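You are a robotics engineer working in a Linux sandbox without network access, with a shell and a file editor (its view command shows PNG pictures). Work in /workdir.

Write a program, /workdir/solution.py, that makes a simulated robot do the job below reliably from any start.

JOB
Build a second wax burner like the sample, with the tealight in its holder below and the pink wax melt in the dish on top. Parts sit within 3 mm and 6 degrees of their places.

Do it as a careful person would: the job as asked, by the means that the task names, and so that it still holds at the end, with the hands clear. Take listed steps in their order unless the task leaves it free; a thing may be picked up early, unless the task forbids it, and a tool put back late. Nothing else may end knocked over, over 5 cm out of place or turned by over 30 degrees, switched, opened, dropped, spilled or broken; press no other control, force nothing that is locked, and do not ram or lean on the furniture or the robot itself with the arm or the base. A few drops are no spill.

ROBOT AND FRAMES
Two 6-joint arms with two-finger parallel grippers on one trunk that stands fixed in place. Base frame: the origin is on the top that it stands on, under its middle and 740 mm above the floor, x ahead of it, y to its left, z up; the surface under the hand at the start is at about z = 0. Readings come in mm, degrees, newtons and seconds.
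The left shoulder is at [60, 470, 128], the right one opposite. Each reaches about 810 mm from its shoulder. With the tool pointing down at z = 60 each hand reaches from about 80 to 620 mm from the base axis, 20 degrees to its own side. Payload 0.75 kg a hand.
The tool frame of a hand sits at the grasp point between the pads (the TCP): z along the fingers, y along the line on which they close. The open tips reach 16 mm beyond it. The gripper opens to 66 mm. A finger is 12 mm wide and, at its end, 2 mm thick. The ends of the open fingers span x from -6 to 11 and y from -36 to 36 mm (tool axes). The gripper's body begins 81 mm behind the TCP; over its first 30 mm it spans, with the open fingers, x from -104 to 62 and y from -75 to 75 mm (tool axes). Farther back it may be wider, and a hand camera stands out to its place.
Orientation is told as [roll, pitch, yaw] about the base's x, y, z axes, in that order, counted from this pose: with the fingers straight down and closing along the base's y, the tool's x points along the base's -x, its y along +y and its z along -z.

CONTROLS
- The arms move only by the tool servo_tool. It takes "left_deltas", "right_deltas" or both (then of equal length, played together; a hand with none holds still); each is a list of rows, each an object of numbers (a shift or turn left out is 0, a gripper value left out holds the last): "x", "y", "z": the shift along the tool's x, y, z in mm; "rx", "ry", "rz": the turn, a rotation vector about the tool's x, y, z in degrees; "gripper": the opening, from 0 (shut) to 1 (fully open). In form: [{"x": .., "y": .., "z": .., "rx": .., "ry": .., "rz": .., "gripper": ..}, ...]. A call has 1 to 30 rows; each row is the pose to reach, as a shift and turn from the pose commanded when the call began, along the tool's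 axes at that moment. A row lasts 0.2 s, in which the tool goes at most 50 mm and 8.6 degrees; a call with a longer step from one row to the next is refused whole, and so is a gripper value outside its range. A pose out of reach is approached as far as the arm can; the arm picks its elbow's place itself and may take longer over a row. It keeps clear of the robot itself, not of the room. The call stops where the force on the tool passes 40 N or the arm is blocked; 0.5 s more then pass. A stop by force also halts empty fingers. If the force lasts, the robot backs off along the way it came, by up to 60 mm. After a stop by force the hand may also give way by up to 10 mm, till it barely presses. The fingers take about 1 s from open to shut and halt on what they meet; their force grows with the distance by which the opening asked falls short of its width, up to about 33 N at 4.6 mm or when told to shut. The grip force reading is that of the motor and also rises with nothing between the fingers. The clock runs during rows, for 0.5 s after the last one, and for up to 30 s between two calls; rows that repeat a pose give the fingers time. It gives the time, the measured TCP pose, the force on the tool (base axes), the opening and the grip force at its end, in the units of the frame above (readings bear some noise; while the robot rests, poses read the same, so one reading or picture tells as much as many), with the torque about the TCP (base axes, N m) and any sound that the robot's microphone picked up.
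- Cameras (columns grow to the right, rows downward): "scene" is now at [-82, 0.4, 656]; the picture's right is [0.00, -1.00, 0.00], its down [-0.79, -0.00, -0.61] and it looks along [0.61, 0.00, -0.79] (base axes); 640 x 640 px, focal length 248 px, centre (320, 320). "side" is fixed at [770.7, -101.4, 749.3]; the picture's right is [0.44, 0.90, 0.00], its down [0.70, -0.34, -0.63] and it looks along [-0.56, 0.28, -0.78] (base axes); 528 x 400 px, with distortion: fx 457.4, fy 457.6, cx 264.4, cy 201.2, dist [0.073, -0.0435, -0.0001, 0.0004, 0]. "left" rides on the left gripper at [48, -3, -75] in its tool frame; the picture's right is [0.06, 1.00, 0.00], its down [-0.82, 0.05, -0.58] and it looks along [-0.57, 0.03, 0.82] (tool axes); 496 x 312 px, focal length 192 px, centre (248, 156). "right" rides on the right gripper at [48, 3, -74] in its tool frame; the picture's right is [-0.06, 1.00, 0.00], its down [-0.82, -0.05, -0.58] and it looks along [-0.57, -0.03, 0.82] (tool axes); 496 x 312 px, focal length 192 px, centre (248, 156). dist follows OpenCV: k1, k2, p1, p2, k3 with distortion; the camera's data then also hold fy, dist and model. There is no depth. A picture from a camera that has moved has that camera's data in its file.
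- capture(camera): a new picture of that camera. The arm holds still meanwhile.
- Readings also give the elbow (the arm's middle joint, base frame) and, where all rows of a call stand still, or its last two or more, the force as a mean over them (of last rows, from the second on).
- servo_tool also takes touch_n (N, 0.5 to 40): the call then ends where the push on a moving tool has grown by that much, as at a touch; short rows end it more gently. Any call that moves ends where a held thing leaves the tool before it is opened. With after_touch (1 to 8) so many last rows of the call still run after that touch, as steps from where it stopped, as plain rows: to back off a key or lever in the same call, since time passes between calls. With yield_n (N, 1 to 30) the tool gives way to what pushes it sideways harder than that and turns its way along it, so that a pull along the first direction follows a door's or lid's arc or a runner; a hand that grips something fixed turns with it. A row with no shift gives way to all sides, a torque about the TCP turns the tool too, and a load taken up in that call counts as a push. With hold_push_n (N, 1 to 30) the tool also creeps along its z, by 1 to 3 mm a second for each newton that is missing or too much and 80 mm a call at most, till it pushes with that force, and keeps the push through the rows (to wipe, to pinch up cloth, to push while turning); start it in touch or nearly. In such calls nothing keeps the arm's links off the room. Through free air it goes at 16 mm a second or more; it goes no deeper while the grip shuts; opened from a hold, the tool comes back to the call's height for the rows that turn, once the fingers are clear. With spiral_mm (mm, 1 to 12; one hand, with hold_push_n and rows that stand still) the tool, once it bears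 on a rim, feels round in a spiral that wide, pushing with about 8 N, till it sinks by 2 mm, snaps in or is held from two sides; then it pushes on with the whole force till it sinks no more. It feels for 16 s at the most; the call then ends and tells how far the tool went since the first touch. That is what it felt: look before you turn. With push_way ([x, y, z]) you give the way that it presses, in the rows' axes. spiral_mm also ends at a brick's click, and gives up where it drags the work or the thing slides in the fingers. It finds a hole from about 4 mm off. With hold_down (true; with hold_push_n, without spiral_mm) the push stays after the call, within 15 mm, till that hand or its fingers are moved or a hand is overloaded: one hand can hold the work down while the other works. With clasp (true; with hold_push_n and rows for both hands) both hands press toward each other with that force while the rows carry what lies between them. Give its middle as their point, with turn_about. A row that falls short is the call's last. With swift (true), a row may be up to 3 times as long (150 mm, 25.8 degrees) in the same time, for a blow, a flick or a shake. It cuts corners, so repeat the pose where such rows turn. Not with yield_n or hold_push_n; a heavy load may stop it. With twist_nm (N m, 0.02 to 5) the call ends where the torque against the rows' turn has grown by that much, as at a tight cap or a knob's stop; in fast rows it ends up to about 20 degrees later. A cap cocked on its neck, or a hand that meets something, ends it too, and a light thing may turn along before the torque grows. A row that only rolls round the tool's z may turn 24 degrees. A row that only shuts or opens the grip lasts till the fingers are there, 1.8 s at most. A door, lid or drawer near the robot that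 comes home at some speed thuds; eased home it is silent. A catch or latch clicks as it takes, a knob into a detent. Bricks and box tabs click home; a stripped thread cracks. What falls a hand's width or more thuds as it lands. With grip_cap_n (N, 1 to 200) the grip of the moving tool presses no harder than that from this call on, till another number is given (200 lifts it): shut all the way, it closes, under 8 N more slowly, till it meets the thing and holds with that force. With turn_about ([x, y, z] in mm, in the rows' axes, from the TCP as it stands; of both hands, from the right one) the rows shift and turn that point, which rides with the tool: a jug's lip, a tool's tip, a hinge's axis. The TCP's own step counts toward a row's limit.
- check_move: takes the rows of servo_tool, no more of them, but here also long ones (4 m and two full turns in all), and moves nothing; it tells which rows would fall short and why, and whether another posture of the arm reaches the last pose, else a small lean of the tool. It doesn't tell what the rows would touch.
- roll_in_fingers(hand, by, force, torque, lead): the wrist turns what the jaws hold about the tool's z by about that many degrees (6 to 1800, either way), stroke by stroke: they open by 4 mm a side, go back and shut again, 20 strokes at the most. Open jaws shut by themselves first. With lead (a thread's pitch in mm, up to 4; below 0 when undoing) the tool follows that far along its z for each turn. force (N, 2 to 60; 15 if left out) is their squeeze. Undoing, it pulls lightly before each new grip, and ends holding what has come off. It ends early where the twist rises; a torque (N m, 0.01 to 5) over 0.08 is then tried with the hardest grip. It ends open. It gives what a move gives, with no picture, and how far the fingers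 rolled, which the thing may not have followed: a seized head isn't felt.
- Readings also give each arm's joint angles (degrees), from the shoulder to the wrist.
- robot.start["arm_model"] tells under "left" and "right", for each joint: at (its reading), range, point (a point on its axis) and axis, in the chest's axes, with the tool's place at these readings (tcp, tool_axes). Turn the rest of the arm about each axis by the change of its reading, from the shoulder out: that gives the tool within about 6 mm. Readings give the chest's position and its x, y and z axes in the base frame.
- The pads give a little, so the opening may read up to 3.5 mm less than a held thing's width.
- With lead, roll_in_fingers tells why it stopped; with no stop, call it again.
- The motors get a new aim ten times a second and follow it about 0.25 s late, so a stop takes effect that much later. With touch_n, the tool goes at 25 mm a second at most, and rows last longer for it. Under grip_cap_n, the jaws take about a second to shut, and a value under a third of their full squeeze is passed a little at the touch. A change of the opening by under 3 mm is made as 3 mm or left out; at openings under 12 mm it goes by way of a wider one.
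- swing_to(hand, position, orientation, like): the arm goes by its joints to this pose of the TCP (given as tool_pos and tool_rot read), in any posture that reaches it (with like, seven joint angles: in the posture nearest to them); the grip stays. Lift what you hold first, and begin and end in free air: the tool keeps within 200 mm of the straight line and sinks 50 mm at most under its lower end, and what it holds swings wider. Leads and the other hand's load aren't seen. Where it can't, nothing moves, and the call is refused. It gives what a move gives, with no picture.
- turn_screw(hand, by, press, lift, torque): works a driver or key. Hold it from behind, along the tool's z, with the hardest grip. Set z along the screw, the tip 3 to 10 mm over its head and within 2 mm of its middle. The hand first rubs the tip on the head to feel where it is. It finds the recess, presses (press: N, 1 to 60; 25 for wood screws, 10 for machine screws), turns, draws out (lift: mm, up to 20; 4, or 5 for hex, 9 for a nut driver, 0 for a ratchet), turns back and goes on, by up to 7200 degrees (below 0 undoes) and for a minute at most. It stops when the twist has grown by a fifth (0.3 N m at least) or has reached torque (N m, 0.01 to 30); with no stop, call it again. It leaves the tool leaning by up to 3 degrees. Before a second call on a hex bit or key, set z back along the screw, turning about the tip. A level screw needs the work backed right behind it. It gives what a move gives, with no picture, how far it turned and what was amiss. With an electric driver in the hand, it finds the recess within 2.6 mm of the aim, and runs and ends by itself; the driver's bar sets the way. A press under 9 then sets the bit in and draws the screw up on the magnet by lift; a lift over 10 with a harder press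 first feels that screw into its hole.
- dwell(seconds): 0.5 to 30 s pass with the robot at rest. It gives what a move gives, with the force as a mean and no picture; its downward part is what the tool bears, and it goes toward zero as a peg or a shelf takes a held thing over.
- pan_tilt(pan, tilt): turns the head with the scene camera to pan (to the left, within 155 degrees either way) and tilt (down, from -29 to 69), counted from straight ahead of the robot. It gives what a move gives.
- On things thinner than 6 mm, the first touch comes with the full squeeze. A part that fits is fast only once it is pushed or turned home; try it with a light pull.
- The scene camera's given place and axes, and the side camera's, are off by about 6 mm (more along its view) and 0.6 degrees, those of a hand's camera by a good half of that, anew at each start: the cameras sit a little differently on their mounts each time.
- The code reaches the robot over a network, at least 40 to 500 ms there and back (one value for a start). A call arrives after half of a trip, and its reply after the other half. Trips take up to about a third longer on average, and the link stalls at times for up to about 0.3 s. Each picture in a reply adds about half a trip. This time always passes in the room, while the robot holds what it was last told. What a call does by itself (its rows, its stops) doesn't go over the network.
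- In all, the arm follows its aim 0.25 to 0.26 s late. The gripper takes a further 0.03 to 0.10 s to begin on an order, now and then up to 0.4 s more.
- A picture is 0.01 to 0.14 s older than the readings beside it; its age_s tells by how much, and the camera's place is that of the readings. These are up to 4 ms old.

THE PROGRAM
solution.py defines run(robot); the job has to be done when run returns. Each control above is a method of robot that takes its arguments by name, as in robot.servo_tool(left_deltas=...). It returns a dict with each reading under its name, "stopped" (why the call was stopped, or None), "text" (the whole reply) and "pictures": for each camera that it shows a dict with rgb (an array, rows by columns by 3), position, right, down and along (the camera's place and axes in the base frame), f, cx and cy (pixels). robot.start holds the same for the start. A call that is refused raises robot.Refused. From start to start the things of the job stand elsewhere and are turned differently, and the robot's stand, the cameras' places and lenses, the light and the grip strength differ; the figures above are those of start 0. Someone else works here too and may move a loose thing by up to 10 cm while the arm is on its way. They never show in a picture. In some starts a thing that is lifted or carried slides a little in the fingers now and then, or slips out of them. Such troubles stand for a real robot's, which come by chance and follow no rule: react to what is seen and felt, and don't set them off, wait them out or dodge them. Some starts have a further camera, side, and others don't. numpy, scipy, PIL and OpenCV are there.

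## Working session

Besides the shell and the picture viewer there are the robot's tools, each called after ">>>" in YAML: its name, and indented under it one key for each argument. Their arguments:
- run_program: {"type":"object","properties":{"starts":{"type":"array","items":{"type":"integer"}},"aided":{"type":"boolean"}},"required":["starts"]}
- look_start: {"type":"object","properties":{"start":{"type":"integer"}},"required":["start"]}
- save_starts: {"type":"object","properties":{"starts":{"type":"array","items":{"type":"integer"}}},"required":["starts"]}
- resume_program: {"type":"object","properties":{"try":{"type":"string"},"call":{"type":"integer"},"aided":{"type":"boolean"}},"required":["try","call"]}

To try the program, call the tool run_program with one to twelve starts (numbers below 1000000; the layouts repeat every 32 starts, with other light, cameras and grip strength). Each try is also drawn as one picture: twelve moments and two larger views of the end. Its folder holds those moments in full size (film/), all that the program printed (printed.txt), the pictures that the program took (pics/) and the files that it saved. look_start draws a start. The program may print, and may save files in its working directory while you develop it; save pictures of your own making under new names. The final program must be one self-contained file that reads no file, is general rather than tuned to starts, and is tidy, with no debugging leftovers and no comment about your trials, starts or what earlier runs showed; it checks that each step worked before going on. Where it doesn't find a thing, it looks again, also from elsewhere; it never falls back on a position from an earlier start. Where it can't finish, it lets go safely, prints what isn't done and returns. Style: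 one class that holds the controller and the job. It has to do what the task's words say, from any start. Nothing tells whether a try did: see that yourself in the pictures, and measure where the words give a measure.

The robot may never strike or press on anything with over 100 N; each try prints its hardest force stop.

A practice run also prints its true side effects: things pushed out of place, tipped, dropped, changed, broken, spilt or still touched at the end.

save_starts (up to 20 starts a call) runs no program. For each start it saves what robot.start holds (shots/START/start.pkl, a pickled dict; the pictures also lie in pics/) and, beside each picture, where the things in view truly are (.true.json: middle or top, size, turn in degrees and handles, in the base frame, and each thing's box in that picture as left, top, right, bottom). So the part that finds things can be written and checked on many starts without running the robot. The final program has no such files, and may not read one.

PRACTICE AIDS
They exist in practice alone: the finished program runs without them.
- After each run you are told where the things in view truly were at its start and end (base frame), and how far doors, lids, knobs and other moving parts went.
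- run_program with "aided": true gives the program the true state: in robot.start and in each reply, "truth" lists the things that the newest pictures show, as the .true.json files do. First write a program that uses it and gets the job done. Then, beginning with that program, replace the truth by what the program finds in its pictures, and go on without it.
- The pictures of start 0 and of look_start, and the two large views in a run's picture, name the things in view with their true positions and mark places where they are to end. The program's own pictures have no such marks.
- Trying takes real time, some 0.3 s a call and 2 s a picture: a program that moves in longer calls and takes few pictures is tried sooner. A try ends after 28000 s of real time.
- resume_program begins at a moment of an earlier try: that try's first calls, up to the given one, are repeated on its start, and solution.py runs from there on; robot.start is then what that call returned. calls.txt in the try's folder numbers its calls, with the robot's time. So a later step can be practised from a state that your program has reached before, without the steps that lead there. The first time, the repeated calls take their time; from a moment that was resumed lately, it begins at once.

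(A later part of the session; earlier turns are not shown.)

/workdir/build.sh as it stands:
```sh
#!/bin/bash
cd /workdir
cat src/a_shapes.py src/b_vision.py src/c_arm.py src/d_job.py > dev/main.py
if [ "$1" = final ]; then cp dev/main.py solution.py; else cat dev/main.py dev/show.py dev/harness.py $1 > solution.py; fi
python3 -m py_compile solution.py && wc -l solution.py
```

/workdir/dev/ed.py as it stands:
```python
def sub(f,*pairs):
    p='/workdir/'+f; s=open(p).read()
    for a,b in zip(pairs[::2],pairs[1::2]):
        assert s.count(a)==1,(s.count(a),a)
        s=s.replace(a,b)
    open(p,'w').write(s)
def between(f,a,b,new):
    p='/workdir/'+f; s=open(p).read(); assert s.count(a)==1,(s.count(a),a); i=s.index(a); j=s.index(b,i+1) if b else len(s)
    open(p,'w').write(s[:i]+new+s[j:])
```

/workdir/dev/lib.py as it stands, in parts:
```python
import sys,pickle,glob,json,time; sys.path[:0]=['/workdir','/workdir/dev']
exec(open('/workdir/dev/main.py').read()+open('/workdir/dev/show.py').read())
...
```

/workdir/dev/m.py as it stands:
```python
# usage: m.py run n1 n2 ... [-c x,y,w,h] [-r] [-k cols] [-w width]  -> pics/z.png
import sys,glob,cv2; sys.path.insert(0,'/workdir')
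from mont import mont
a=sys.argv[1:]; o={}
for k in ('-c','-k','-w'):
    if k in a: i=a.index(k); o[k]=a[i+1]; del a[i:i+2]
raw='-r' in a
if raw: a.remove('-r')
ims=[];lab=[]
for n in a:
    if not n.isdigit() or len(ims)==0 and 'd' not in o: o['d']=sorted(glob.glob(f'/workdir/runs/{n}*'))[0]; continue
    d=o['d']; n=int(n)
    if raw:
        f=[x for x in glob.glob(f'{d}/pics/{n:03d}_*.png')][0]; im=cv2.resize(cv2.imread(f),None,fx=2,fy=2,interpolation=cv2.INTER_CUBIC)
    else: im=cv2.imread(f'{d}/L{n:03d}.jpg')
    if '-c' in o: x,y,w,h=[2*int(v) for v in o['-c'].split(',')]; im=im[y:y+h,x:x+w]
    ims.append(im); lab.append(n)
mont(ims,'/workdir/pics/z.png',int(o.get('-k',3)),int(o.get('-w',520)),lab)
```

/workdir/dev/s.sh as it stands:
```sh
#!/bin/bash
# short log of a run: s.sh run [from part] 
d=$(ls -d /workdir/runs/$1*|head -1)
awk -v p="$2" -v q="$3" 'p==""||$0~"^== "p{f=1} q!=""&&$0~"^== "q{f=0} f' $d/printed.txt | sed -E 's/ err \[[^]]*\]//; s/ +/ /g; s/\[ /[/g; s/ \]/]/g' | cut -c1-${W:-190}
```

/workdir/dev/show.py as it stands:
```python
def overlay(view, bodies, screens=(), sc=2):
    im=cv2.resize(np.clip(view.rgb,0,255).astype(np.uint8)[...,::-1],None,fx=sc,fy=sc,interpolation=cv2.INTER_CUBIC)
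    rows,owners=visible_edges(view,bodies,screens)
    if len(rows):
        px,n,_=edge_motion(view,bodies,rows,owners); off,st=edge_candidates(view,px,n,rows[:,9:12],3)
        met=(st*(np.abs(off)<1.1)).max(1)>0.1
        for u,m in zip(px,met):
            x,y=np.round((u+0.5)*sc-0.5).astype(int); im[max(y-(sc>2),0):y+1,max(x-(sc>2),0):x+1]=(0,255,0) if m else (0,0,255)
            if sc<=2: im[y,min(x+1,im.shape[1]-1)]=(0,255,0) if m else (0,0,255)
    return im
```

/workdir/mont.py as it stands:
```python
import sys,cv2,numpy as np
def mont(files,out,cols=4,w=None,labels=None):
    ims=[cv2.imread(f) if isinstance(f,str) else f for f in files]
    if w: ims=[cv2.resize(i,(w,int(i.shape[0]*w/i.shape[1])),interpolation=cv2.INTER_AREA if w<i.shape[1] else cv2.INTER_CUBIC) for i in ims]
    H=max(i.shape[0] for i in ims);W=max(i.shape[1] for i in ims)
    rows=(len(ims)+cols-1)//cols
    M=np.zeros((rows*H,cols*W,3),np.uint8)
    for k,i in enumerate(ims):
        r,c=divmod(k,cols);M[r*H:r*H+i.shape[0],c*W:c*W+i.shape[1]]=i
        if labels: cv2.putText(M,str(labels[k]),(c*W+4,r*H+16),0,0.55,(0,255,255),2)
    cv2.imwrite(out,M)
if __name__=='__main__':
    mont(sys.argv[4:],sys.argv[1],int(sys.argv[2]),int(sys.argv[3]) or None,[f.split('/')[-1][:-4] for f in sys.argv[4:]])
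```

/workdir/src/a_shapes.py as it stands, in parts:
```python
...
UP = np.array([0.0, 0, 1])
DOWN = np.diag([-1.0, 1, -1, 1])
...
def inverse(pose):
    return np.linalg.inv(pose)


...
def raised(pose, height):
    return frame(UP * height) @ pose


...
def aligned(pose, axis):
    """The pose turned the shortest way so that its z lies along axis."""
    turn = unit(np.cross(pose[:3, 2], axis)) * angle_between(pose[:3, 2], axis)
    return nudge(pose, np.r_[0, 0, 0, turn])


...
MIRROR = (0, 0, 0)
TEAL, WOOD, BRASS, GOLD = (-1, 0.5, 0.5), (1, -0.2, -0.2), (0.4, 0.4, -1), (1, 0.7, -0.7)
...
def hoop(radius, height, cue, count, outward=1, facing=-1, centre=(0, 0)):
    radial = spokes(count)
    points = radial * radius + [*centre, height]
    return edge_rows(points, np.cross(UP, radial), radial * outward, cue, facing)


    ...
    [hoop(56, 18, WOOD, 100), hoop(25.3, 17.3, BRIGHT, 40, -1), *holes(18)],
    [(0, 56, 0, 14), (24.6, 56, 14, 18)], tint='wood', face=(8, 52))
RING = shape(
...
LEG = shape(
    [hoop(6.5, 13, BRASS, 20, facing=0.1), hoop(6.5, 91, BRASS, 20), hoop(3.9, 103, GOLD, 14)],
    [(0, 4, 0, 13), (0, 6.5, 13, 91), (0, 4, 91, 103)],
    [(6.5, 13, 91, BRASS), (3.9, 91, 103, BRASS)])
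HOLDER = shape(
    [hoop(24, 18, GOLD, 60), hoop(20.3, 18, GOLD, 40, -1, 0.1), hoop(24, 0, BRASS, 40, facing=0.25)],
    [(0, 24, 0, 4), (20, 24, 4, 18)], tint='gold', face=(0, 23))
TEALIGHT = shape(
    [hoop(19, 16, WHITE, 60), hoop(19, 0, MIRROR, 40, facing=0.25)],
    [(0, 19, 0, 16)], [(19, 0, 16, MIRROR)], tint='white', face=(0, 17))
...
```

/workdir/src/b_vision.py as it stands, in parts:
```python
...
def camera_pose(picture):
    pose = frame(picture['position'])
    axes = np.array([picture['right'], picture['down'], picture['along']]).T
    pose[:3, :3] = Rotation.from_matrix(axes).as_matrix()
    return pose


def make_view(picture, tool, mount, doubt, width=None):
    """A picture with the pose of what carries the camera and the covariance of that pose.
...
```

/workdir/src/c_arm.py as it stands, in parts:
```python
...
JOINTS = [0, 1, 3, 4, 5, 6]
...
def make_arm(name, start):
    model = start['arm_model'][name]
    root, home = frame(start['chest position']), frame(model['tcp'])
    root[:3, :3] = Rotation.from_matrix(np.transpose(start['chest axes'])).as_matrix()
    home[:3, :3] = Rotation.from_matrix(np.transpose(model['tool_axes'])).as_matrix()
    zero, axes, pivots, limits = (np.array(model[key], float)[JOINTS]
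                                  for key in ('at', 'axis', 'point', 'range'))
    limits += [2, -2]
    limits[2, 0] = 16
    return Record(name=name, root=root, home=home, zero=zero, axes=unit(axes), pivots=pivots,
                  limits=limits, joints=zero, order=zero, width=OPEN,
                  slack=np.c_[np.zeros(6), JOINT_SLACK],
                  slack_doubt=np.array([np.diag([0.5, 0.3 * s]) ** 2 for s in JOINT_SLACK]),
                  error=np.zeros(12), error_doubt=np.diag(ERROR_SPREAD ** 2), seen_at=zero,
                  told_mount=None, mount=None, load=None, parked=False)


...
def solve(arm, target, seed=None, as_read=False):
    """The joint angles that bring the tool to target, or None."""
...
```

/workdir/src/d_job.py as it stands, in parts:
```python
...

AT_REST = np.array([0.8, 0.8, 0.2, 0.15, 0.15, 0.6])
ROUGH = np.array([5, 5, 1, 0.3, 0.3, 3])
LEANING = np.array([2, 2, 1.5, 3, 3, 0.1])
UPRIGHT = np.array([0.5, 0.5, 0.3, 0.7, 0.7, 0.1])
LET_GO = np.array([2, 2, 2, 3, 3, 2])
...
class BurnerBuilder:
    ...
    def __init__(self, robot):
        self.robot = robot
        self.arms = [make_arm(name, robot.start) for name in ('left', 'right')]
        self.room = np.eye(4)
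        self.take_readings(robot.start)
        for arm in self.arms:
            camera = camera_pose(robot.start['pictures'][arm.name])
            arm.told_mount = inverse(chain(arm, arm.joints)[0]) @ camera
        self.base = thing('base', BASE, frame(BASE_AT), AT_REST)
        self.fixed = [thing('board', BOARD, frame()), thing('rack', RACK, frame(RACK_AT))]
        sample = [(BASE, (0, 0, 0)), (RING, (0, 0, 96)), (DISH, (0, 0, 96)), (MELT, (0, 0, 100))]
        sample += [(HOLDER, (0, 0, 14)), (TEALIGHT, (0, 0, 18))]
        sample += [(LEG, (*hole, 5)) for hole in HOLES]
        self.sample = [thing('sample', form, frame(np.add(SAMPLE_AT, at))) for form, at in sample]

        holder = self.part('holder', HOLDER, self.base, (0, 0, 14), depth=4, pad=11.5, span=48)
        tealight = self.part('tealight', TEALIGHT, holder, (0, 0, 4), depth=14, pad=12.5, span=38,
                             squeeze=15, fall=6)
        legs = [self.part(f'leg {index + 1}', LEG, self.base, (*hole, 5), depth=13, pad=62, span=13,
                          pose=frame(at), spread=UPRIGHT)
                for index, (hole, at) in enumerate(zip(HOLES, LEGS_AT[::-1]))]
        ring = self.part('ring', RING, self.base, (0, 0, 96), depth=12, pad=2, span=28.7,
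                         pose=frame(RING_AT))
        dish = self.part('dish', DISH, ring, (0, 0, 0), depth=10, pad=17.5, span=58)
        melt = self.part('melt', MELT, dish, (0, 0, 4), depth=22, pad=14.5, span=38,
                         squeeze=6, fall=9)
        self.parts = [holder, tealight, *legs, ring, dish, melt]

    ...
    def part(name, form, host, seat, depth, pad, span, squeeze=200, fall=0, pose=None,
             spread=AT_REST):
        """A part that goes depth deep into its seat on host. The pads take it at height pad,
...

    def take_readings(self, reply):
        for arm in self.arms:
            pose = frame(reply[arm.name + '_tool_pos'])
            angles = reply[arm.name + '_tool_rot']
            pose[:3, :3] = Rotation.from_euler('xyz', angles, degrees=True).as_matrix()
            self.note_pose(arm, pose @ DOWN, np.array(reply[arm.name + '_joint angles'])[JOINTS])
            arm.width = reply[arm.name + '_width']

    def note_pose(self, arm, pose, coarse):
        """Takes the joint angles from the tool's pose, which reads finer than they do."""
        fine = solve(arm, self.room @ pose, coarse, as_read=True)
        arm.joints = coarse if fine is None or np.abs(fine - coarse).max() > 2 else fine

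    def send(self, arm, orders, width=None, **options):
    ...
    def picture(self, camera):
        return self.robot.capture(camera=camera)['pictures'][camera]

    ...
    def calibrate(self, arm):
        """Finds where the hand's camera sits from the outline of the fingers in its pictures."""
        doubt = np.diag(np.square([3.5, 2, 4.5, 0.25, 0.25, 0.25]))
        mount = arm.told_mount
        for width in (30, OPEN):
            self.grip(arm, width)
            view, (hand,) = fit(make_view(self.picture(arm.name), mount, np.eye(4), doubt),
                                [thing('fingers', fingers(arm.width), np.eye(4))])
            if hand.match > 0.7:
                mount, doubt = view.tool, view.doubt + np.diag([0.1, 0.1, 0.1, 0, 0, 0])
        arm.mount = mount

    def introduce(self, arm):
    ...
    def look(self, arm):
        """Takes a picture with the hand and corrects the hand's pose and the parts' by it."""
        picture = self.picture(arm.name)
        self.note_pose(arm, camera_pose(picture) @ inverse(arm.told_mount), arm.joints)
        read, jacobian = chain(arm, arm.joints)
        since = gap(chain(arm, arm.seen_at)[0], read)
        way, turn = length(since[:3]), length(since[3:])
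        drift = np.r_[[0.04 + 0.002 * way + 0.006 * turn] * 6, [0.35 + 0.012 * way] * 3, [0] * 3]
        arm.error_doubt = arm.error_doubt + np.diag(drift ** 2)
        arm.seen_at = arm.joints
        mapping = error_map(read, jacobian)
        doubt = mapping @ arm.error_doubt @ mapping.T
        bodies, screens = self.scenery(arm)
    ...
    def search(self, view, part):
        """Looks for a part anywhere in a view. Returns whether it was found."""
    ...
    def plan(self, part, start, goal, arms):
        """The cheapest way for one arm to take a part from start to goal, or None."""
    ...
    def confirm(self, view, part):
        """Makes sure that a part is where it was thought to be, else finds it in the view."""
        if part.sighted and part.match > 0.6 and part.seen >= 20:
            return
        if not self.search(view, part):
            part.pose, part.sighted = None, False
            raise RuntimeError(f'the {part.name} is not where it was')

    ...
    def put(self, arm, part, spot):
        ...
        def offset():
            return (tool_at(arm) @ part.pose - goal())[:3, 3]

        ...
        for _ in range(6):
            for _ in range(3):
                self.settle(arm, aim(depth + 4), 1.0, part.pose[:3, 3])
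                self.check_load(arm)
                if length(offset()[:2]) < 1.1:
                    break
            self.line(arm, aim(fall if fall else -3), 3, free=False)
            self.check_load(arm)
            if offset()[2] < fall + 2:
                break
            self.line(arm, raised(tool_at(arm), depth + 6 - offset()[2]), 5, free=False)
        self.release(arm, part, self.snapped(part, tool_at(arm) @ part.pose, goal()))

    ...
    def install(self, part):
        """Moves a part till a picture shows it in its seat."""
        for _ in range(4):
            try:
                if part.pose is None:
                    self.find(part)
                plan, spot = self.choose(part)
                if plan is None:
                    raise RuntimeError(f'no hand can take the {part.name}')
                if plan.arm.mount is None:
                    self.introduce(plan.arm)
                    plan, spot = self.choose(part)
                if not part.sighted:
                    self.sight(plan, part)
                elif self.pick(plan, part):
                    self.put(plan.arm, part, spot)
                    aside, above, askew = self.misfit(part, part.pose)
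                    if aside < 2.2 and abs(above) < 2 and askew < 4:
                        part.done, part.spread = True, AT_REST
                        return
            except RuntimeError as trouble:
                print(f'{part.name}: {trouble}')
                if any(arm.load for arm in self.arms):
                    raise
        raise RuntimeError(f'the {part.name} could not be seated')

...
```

View /workdir/pics/z.png

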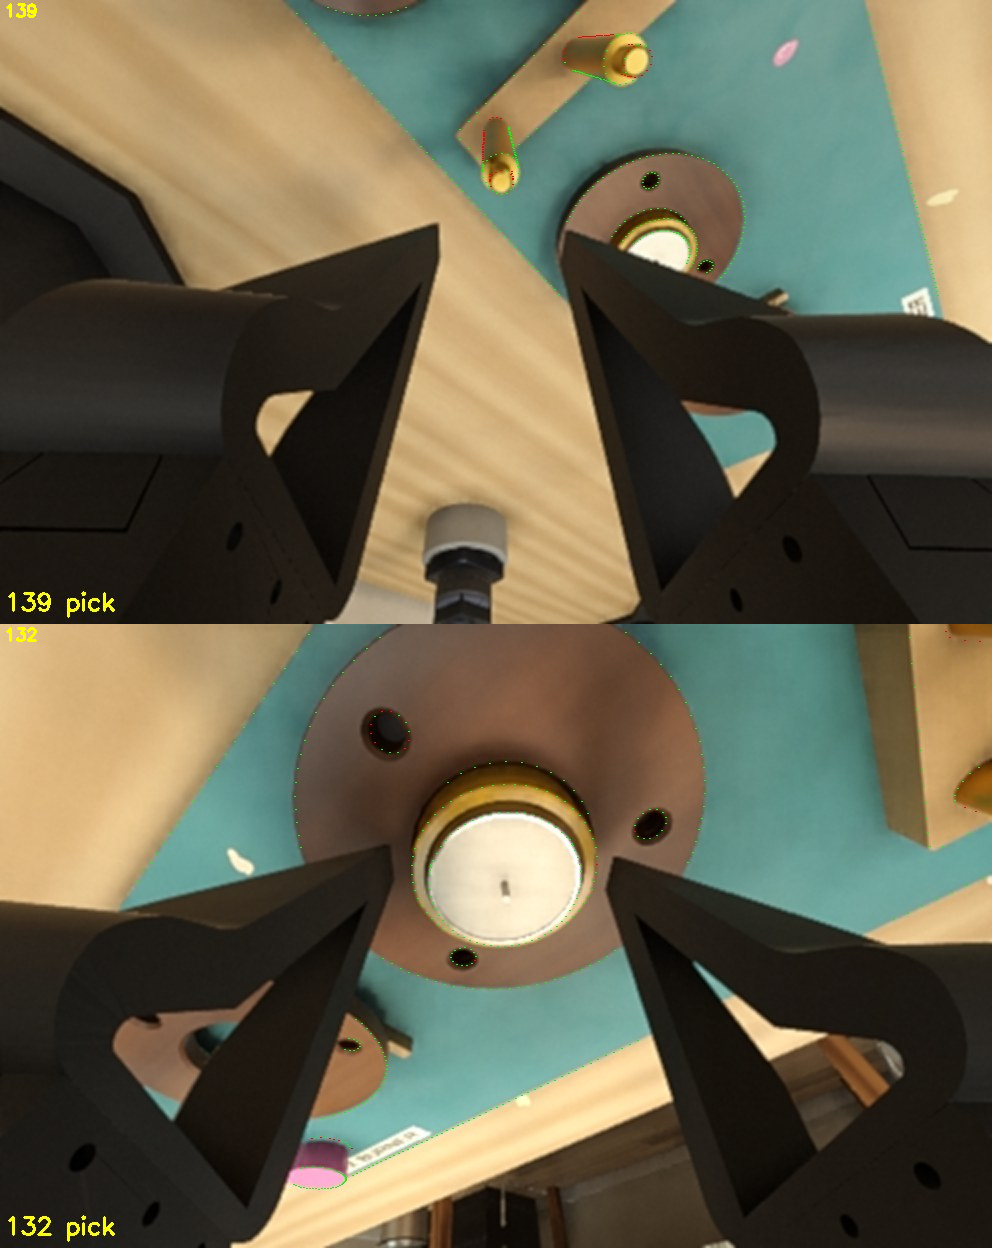

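```bash
cd /workdir && cat > dev/p1.py <<'E'
import sys; sys.path.insert(0,'/workdir/dev')
from ed import *
sub('src/a_shapes.py',
"[(0, 56, 0, 14), (24.6, 56, 14, 18)]","[(0, 56, 0, 13), (24.6, 56, 13, 18)]",
"""    [hoop(6.5, 13, BRASS, 20, facing=0.1), hoop(6.5, 91, BRASS, 20), hoop(3.9, 103, GOLD, 14)],
    [(0, 4, 0, 13), (0, 6.5, 13, 91), (0, 4, 91, 103)],
    [(6.5, 13, 91, BRASS), (3.9, 91, 103, BRASS)])""",
"""    [hoop(6.5, 13, MIRROR, 20, facing=0.1), hoop(6.5, 91, GOLD, 20), hoop(3.3, 103, GOLD, 14)],
    [(0, 4, 0, 13), (0, 6.5, 13, 91), (0, 3.6, 91, 103)], [(6.5, 13, 91, MIRROR)])""")
sub('src/c_arm.py',"told_mount=None, mount=None, load=None, parked=False)","mount=None, calibrated=False, load=None, parked=False)")
sub('src/d_job.py',
"AT_REST = np.array([0.8, 0.8, 0.2, 0.15, 0.15, 0.6])\nROUGH = np.array([5, 5, 1, 0.3, 0.3, 3])",
"AT_REST = np.array([0.8, 0.8, 0, 0, 0, 0.6])\nROUGH = np.array([5, 5, 0, 0, 0, 3])",
"UPRIGHT = np.array([0.5, 0.5, 0.3, 0.7, 0.7, 0.1])","UPRIGHT = np.array([0.4, 0.4, 0, 0.5, 0.5, 0])",
"arm.told_mount = inverse","arm.mount = inverse",
"(HOLDER, (0, 0, 14)), (TEALIGHT, (0, 0, 18))","(HOLDER, (0, 0, 13)), (TEALIGHT, (0, 0, 17))",
"self.base, (0, 0, 14), depth=4","self.base, (0, 0, 13), depth=5",
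"""            self.note_pose(arm, pose @ DOWN, np.array(reply[arm.name + '_joint angles'])[JOINTS])
            arm.width = reply[arm.name + '_width']

    def note_pose(self, arm, pose, coarse):
        \"\"\"Takes the joint angles from the tool's pose, which reads finer than they do.\"\"\"
        fine = solve(arm, self.room @ pose, coarse, as_read=True)
        arm.joints = coarse if fine is None or np.abs(fine - coarse).max() > 2 else fine
""","""            coarse = np.array(reply[arm.name + '_joint angles'])[JOINTS]
            fine = solve(arm, self.room @ pose @ DOWN, coarse, as_read=True)
            arm.joints = coarse if fine is None or np.abs(fine - coarse).max() > 2 else fine
            arm.width = reply[arm.name + '_width']
""",
"    def take_readings(self, reply):\n","    def take_readings(self, reply):\n        \"\"\"Takes the joint angles from the tool's pose, which reads finer than they do.\"\"\"\n",
"        mount = arm.told_mount\n","",
"make_view(self.picture(arm.name), mount, np.eye(4), doubt)","make_view(self.picture(arm.name), arm.mount, np.eye(4), doubt)",
"                mount, doubt = view.tool","                arm.mount, doubt = view.tool",
"        arm.mount = mount\n","        arm.calibrated = True\n",
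"        self.note_pose(arm, camera_pose(picture) @ inverse(arm.told_mount), arm.joints)\n","",
"if plan.arm.mount is None:","if not plan.arm.calibrated:",
"        if part.sighted and part.match > 0.6 and part.seen >= 20:\n            return\n        if not self.search(view, part):",
"        if part.sighted and part.match > 0.5 and part.seen >= 20:\n            return\n        if part.shape is LEG or not self.search(view, part):",
"if offset()[2] < fall + 2:","if offset()[2] < fall + 0.5 * (depth - fall):",
"""                    if aside < 2.2 and abs(above) < 2 and askew < 4:
                        part.done, part.spread = True, AT_REST
""","""                    if aside < 2.5 and abs(above) < max(2.5, 0.35 * part.depth) and askew < 5:
                        part.pose = raised(aligned(part.pose, UP), -above)
                        part.done, part.spread = True, UPRIGHT if part.shape is LEG else AT_REST
""")
E
python3 dev/p1.py && ./build.sh
```

```text
1285 solution.py
```

>>> run_program:
  starts: [0]

```text
start 0: the program ran to its end; ended at 234 s after 157 calls; force stops 0; side effects: none; picture: runs/009_start0/film.png
truly, at the start (base frame, mm): burner base middle [368.0, 184.0, 18.0], turned 86.0 degrees; brass leg middle [448.0, 291.0, 65.0], turned 86.0 degrees; brass leg middle [398.0, 294.0, 65.0], turned 86.0 degrees; brass leg middle [348.0, 297.0, 65.0], turned 86.0 degrees; tealight holder middle [465.0, 120.0, 18.0], turned 86.0 degrees; white tealight middle [377.0, -91.0, 21.0], turned 53.0 degrees; burner ring middle [363.0, 42.0, 23.0], turned 86.0 degrees; melt dish middle [251.0, -108.0, 13.0], turned -75.0 degrees; pink wax melt middle [452.0, -67.0, 18.0], turned -41.0 degrees; sample burner middle [380.0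, 412.0, 70.0], turned 86.0 degrees; teal kit board middle [406.0, 182.0, 15.0], turned 86.0 degrees
truly, at the end (base frame, mm): burner base middle [369.0, 184.0, 18.0], turned 86.0 degrees; brass leg middle [392.0, 219.0, 67.0], turned 71.0 degrees; brass leg middle [387.0, 146.0, 67.0], turned 71.0 degrees; brass leg middle [327.0, 187.0, 67.0], turned 176.0 degrees; tealight holder middle [368.0, 184.0, 31.0], turned 88.0 degrees; white tealight middle [369.0, 184.0, 38.0], turned 73.0 degrees; burner ring middle [369.0, 184.0, 112.0], turned 86.0 degrees; melt dish middle [251.0, -108.0, 13.0], turned -75.0 degrees; pink wax melt middle [452.0, -67.0, 18.0], turned -41.0 degrees; sample burner middle [380.0, 412.0, 70.0], turned 86.0 degrees; purple t-shirt middle [334.0, -502.0, 33.0], its own corners (two of the hem, then the upper outer ends) [[361.0, -458.0, 35.0], [370.0, -481.0, 1.0], [328.0, -542.0, 1.0], [310.0, -385.0, 11.0]], the middle of its top edge [272.0, -495.0, 2.0], 18% lying open; teal kit board middle [406.0, 182.0, 15.0], turned 86.0 degrees; red tape gun middle [196.0, 729.0, 29.0], turned 100.0 degrees
 -0.3 -0.  -0.1] err [ 6.9 -2.2  2.1  2.1  0.7 -0.2] hits 549/630 base:1.00/18 holder:0.78/50 tealight:0.97/34 leg 1:1.00/29 ring:0.58/151 dish:0.99/111 melt:0.97/75
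        ring  at [  1.7  37.6 110.6] ax(0.8,-1.8) yaw 0.3 seat miss [ 1.3 -0.   5.6  1.8  0.8  0.1]
  plan ring left cost 3 q [48.2 16.6 87.9 -0.1 75.  14.7] lean 0 spot None 0.0s
  [151] pass_over<travel n=14 miss [-0.3  1.6  2.6 -0.2  0.1 -0.2] F [ 0.   0.  -0.7]
  [152] look left pick tool [-35.9  55.4 172.5] w 49.0 corr [-1.   0.9  0.4 -0.4 -0.   0.2] err [ 6.7 -0.8  2.4  1.8  0.5 -0. ] hits 530/605 base:0.96/24 holder:0.83/47 tealight:1.00/32 leg 2:1.00/21 leg 3:1.00/27 ring:0.64/166 dish:1.00/104
        ring  at [ -1.1  38.9 107.9] ax(-2.0,1.2) yaw 0.8 seat miss [-1.2  0.9  2.9 -1.2 -2.   0.6]
  [153] line<settle n=4 miss [-0.8 -0.9  0.2 -0.1 -0.  -0.1] F [ 0.2 -0.1 -0.6]
  [154] look left pick tool [-39.8  55.6 141.7] w 49.0 corr [ 0.5  0.2 -0.7 -0.1 -0.   0.1] err [ 7.2 -0.7  1.8  1.7  0.3  0.2] hits 348/434 base:0.88/33 holder:0.83/36 tealight:1.00/23 leg 3:1.00/40 ring:0.50/148
        ring  at [ -1.1  38.9 107.9] ax(-2.0,1.2) yaw 0.8 seat miss [-1.1  0.8  2.9 -1.2 -2.   0.6]
  search ring False  0.50/148
ring: the ring is not where it was
  [155] pass_over<park n=18 miss [-0.1  2.   1.2 -1.   1.   0.1] F [ 0.7 -0.1  0.2]
  search ring False  0.50/148
ring: the ring was not found
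  search ring False  0.50/148
ring: the ring was not found
FAILED ring the ring could not be seated
The ring is in place.
== dish 157 233.0
Traceback (most recent call last):
  File "solution.py", line 1282, in run
    try: d.run()
         ~~~~~^^
  File "solution.py", line 1203, in run
    self.install(part)
    ~~~~~~~~~~~~^^^^^^
  File "solution.py", line 1269, in install
    try: super().install(p)
         ~~~~~~~~~~~~~~~^^^
  File "solution.py", line 1178, in install
    plan, spot = self.choose(part)
                 ~~~~~~~~~~~^^^^^^
  File "solution.py", line 1265, in choose
    t=time.time(); r=super().choose(p); pl=r[0]
                     ~~~~~~~~~~~~~~^^^
  File "solution.py", line 1042, in choose
    goal = self.seat_of(part)
  File "solution.py", line 1057, in seat_of
    return aligned(part.host.pose, UP) @ part.seat
           ~~~~~~~^^^^^^^^^^^^^^^^^^^^
  File "solution.py", line 68, in aligned
    turn = unit(np.cross(pose[:3, 2], axis)) * angle_between(pose[:3, 2], axis)
                         ~~~~^^^^^^^
TypeError: 'NoneType' object is not subscriptable

calls 157 time 233.0 cpu 14
```

```bash
cd /workdir && W=200 dev/s.sh 009 "leg 1" "leg 2"; W=200 dev/s.sh 009 ring dish | head -50
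```

```text
== leg 1 58 86.2
 plan leg 1 left cost 14 q [33.2 1.3 116.4 -1.9 61.3 -105.] lean 0 spot None 0.4s
 [59] pass_over<travel n=24 miss [-2.3 -1.4 2.9 -0.6 0.7 0.1] F [1.2 -1.2 0.7]
 [60] look left pick tool [104.4 69. 168.9] w 32.6 corr [-2.8 2.9 1. -0. -0.2 0.3] hits 465/471 base:0.99/101 holder:0.97/33 tealight:1.00/28 leg 1:0.98/88 leg 2:1.00/88
 leg 1 at [111.9 65.4 14.] ax(-0.2,0.2) yaw 0.0 seat miss [112.3 -14.6 -0. -0.2 -0.2 0.]
 [61] line<settle n=4 miss [1.7 1.8 -3.1 0.8 -0.3 -0.2] F [-0.4 0.8 -1.9]
 [62] line<settle n=2 miss [-0.2 -1.4 1.3 -0.2 0.2 -0.1] F [-0.1 0.2 -0.7]
 [63] line<settle n=2 miss [1. 1.2 -0.8 0.2 -0.1 -0.1] F [-2. 0.6 -0.8]
 [64] look left pick tool [109.8 69.1 142.3] w 32.6 corr [-0.3 -0.5 0.1 0.1 -0.1 -0.] hits 406/415 base:1.00/69 holder:1.00/21 leg 1:0.95/88 leg 2:0.99/88
 leg 1 at [111.7 65.5 14.] ax(-0.2,0.2) yaw 0.0 seat miss [112. -14.7 -0. -0.2 -0.2 0.]
 [65] line<settle n=6 miss [-0.2 -0.8 -1. 0.1 -0.2 -0.] F [1.2 0.7 -0.5]
 [66] look left pick tool [109.4 67.3 87.2] w 32.6 corr [0.6 -0.1 0.2 -0.1 0.1 -0.] hits 256/293 base:0.98/44 leg 1:0.76/89 leg 2:0.88/89
 leg 1 at [111.5 65.4 14.] ax(0.3,-0.2) yaw 0.0 seat miss [112.1 -14.8 -0. 0.2 0.3 -0.]
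 [67] grip 0 -> 11.7 force 32.7
 [68] line<pick n=7 miss [0.9 0.7 -0. -0. -0.1 -0.1] F [0.4 0.4 -2.2]
 [69] look left check_load tool [109.4 67.8 120.1] w 11.7 corr [-0.5 0. -0.4 0.1 -0.1 0.] hits 306/342 base:1.00/65 leg 1:0.58/73 leg 2:0.97/88
 leg 1 held [-3.3 -0.4 -74.6] ax(0.9,0.5) yaw -135.0 at [112.4 65.4 45.5] ax(-1.3,0.6) yaw -0.0 seat miss [112.7 -14.7 31.5 -0.6 -1.3 -0.]
 [70] pass_over<travel n=22 miss [-0. 0.6 -1.3 0.2 -0.5 -0.3] F [-0.1 1. -1.3]
 [71] look left check_load tool [-1.4 79.7 116.3] w 11.7 corr [0.5 0.4 0.9 0.2 0.1 -0.] hits 384/405 base:0.97/86 holder:0.92/26 tealight:1.00/22 leg 1:0.81/74 leg 2:1.00/47 leg 3:1.00/44
 leg 1 held [-3.8 -0.5 -73.1] ax(0.8,0.4) yaw -135.0 at [1. 81.9 43.2] ax(-0.3,-0.1) yaw 89.1 seat miss [0.4 1.7 29.2 0.1 -0.3 -0.]
 [72] line<settle n=3 miss [-0.5 -0.3 -1.7 -0.1 0. 0.1] F [1.6 -2.5 -1.]
 [73] line<settle n=2 miss [0.1 0.1 -0.5 -0.2 -0.1 0.1] F [2.5 -3. -0.6]
 [74] look left check_load tool [-1.2 77.9 103.5] w 11.7 corr [0.1 -0.3 -0. -0. 0. 0.] hits 353/373 base:0.94/82 holder:0.91/23 tealight:1.00/19 leg 1:0.84/74 leg 2:1.00/39 leg 3:1.00/35
 leg 1 held [-3.8 -0.4 -72.9] ax(0.7,0.3) yaw -135.0 at [0.9 79.6 30.6] ax(-0.0,0.3) yaw 89.2 seat miss [-0. -0.5 16.6 -0.3 -0. -0.]
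 [75] line<put n=8 miss [-0.5 0.2 5.1 -0.4 0.4 -0.] F [-1.7 -1.1 11.5]
 [76] look left check_load tool [-1.3 78.4 89.1] w 11.7 corr [0.3 0.2 0.1 -0. -0. -0.] hits 313/331 base:0.95/76 holder:1.00/17 leg 1:0.82/74 leg 2:1.00/29 leg 3:1.00/25
 leg 1 held [-4.6 -0.5 -72.8] ax(1.5,0.4) yaw -135.0 at [0.9 80.5 16.3] ax(-0.2,-0.2) yaw 89.1 seat miss [-1.1 0.5 2.3 0.2 -0.2 -0.]
 [77] grip 21 -> 20.7 force 0.0
 [78] line<release n=4 miss [-0.3 -0.3 2. -0.1 0.2 -0.1] F [0.1 0.8 -1.8]
 [79] line<release n=7 miss [0.6 -0.1 1.2 -0.2 0.1 -0.] F [0.7 -1.5 0.1]
 [80] look left release tool [-0.5 79.5 166.5] w 66.0 corr [-0.4 0.2 -0.2 -0.1 -0. 0.] hits 807/900 base:0.98/137 holder:0.85/68 tealight:0.64/56 leg 1:0.85/88 leg 2:0.88/90 leg 3:0.73/92 ring:0.97/13
 leg 1 at [0.9 78. 11.7] ax(-1.0,0.1) yaw 89.1 seat miss [-0.1 -1.8 -2.3 -0.1 -1. 0.]
The leg 1 is in place.
== ring 126 187.0
 plan ring left cost 11 q [52.3 46.4 55.4 -1.6 77.4 -41.5] lean 0 spot None 0.1s
 [127] pass_over<travel n=14 miss [-0.6 0.5 -3. 0.2 -0.4 -0.1] F [-0.3 1. -2.2]
 [128] look left pick tool [-144.5 -5.9 73.5] w 48.5 corr [1.3 -1.3 0.5 0.3 -0.2 -0.] hits 245/267 ring:0.89/150 melt:0.91/54
 ring at [-142.6 35.2 18.] ax(0.0,0.0) yaw -0.0 seat miss [-142.6 -2.7 -87. -0. 0. -0.2]
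 [129] line<settle n=3 miss [2.1 0.1 0.3 0.2 -0.4 -0.3] F [-2.5 1.7 -0.8]
 [130] line<settle n=2 miss [0.6 -1.4 2.5 -0. -0.1 -0.] F [-0.8 -0.5 -0.7]
 [131] line<settle n=2 miss [-0.9 -1.5 0.2 -0.1 0.4 -0.] F [2.2 -3.8 0.3]
 [132] look left pick tool [-147.4 -7. 54.] w 48.5 corr [-0.5 -0. -0.2 -0. -0. 0.1] hits 209/250 ring:0.79/140 melt:0.80/55
 ring at [-143.1 35.1 18.] ax(0.0,0.0) yaw 0.1 seat miss [-143.1 -2.7 -87. -0. 0. -0.1]
 [133] line<settle n=3 miss [0.7 -1.2 1.1 -0.2 -0. -0.] F [-0.1 -0.6 0.]
 [134] line<settle n=2 miss [-0.2 -1.3 0.9 -0.3 0.3 -0.] F [1.9 -2.2 -0.6]
 [135] line<settle n=2 miss [-0.4 -1.2 0.6 -0.2 0.1 -0.] F [1.5 -3.1 0.2]
 [136] look left pick tool [-147. -6.9 32.4] w 48.5 corr [-0.2 -0.1 -0.2 -0. 0.1 0.1] hits 183/229 ring:0.72/131 melt:0.85/54
 ring at [-143.4 35.4 18.] ax(0.0,0.0) yaw 0.1 seat miss [-143.4 -2.5 -87. -0. 0. -0.]
 [137] grip 0 -> 27.9 force 33.2
 [138] line<pick n=7 miss [0.7 0.3 -4.3 0.2 -0.3 0.1] F [0.8 -0.7 -2.9]
 [139] look left check_load tool [-146.4 -6.4 60.1] w 27.9 corr [-0. 0. 0.1 0. -0. -0.] hits 133/176 ring:0.66/113 melt:0.80/25
 ring held [-3.5 -40.4 -13.6] ax(0.6,-0.2) yaw -179.1 at [-143. 34.1 46.6] ax(-0.7,0.2) yaw 1.1 seat miss [-143.1 -3.8 -58.4 -0.2 -0.7 0.9]
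 [140] pass_over<travel n=14 miss [0.3 2.2 -3.4 0.4 -0. 0.2] F [0.5 0.4 -1.5]
 [141] look left check_load tool [-3. -1.5 142.5] w 27.9 corr [0.5 -1.1 0.5 0.6 0.2 -0.3] hits 278/355 base:0.92/25 holder:0.70/20 leg 1:0.89/44 ring:0.48/113 melt:0.93/75
 ring held [-3.5 -40.4 -13.6] ax(0.6,-0.2) yaw -179.1 at [0.8 39.1 129.8] ax(0.2,-1.0) yaw 0.1 seat miss [0.5 1.5 24.8 1. 0.2 -0.1]
 [142] line<settle n=2 miss [1.3 0.1 -0.1 -0.1 -0.1 0.] F [0.5 0.4 -1.2]
 [143] line<settle n=2 miss [0.3 -0.7 0.3 -0.2 0.1 0.] F [1.5 -0.4 0.2]
 [144] look left check_load tool [-3. -3.4 134.6] w 27.9 corr [0.3 0.1 -0.1 -0.1 -0. 0.1] hits 280/349 holder:0.81/32 tealight:1.00/19 leg 1:1.00/25 ring:0.53/114 melt:0.92/75
 ring held [-3.5 -40.4 -13.6] ax(0.6,-0.2) yaw -179.1 at [0.8 37. 121.] ax(0.0,0.3) yaw 0.3 seat miss [0.5 -0.6 16. -0.3 0. 0.1]
 [145] line<put n=8 miss [-0. -1. 6.7 -0.7 0.4 -0.1] F [0. 1.1 8.3]
 [146] look left check_load tool [-3.6 -3.7 122.4] w 27.9 corr [0. 0.1 0.2 0.1 -0.1 0.1] hits 297/369 holder:0.82/39 tealight:1.00/24 leg 1:1.00/27 ring:0.47/112 melt:0.97/75
 ring held [-3.5 -40.4 -13.6] ax(0.6,-0.2) yaw -179.1 at [0.2 36.6 108.5] ax(0.4,0.6) yaw 0.1 seat miss [-0.1 -1.1 3.5 -0.6 0.4 -0.1]
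 [147] grip 36.7 -> 37.1 force 0.1
 [148] line<release n=4 miss [-0.4 -0.2 2. -0.1 0.1 -0.1] F [-0.3 -1.2 -0.7]
 [149] line<release n=4 miss [-0.6 -0.2 1.6 -0.4 0.3 -0.1] F [-0.2 -0.6 -0.8]
 [150] look left release tool [-3.8 -3.2 166.8] w 66.0 corr [-0.1 0.6 -0.3 -0.3 -0. -0.1] hits 549/630 base:1.00/18 holder:0.78/50 tealight:0.97/34 leg 1:1.00/29 ring:0.58/151 dish:0.99/111 melt:0.97/
 ring at [1.7 37.6 110.6] ax(0.8,-1.8) yaw 0.3 seat miss [1.3 -0. 5.6 1.8 0.8 0.1]
 plan ring left cost 3 q [48.2 16.6 87.9 -0.1 75. 14.7] lean 0 spot None 0.0s
 [151] pass_over<travel n=14 miss [-0.3 1.6 2.6 -0.2 0.1 -0.2] F [0. 0. -0.7]
 [152] look left pick tool [-35.9 55.4 172.5] w 49.0 corr [-1. 0.9 0.4 -0.4 -0. 0.2] hits 530/605 base:0.96/24 holder:0.83/47 tealight:1.00/32 leg 2:1.00/21 leg 3:1.00/27 ring:0.64/166 dish:1.00/104
 ring at [-1.1 38.9 107.9] ax(-2.0,1.2) yaw 0.8 seat miss [-1.2 0.9 2.9 -1.2 -2. 0.6]
 [153] line<settle n=4 miss [-0.8 -0.9 0.2 -0.1 -0. -0.1] F [0.2 -0.1 -0.6]
 [154] look left pick tool [-39.8 55.6 141.7] w 49.0 corr [0.5 0.2 -0.7 -0.1 -0. 0.1] hits 348/434 base:0.88/33 holder:0.83/36 tealight:1.00/23 leg 3:1.00/40 ring:0.50/148
 ring at [-1.1 38.9 107.9] ax(-2.0,1.2) yaw 0.8 seat miss [-1.1 0.8 2.9 -1.2 -2. 0.6]
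 search ring False 0.50/148
ring: the ring is not where it was
 [155] pass_over<park n=18 miss [-0.1 2. 1.2 -1. 1. 0.1] F [0.7 -0.1 0.2]
 search ring False 0.50/148
ring: the ring was not found
 search ring False 0.50/148
ring: the ring was not found
FAILED ring the ring could not be seated
The ring is in place.
```

View /workdir/runs/009_start0/film.png

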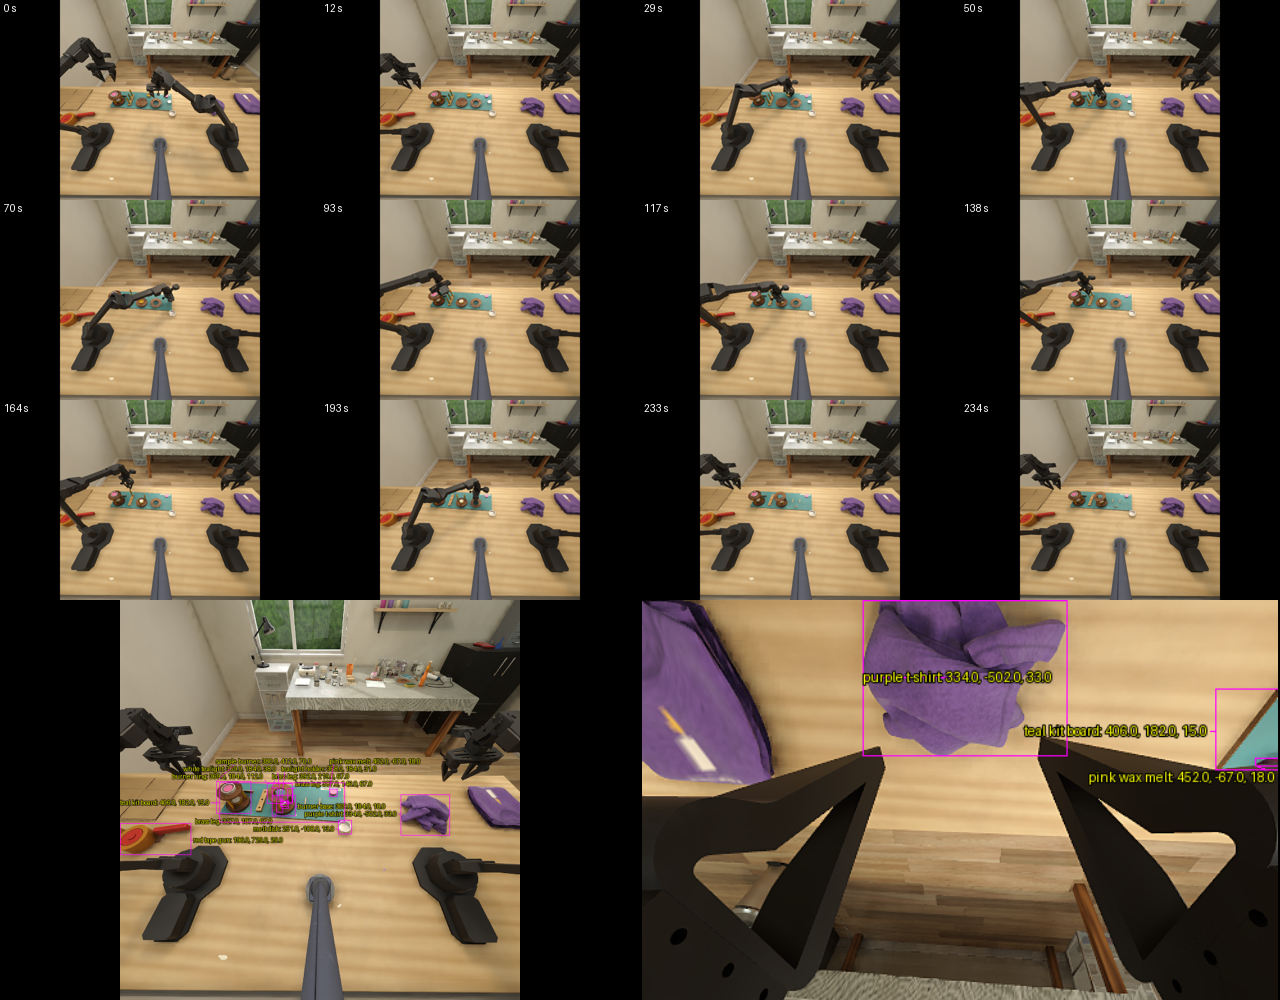

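```bash
cd /workdir && python3 dev/m.py 009 76 80 136 144 150 154 -k 2 -w 800
```

```text
(no output)
```

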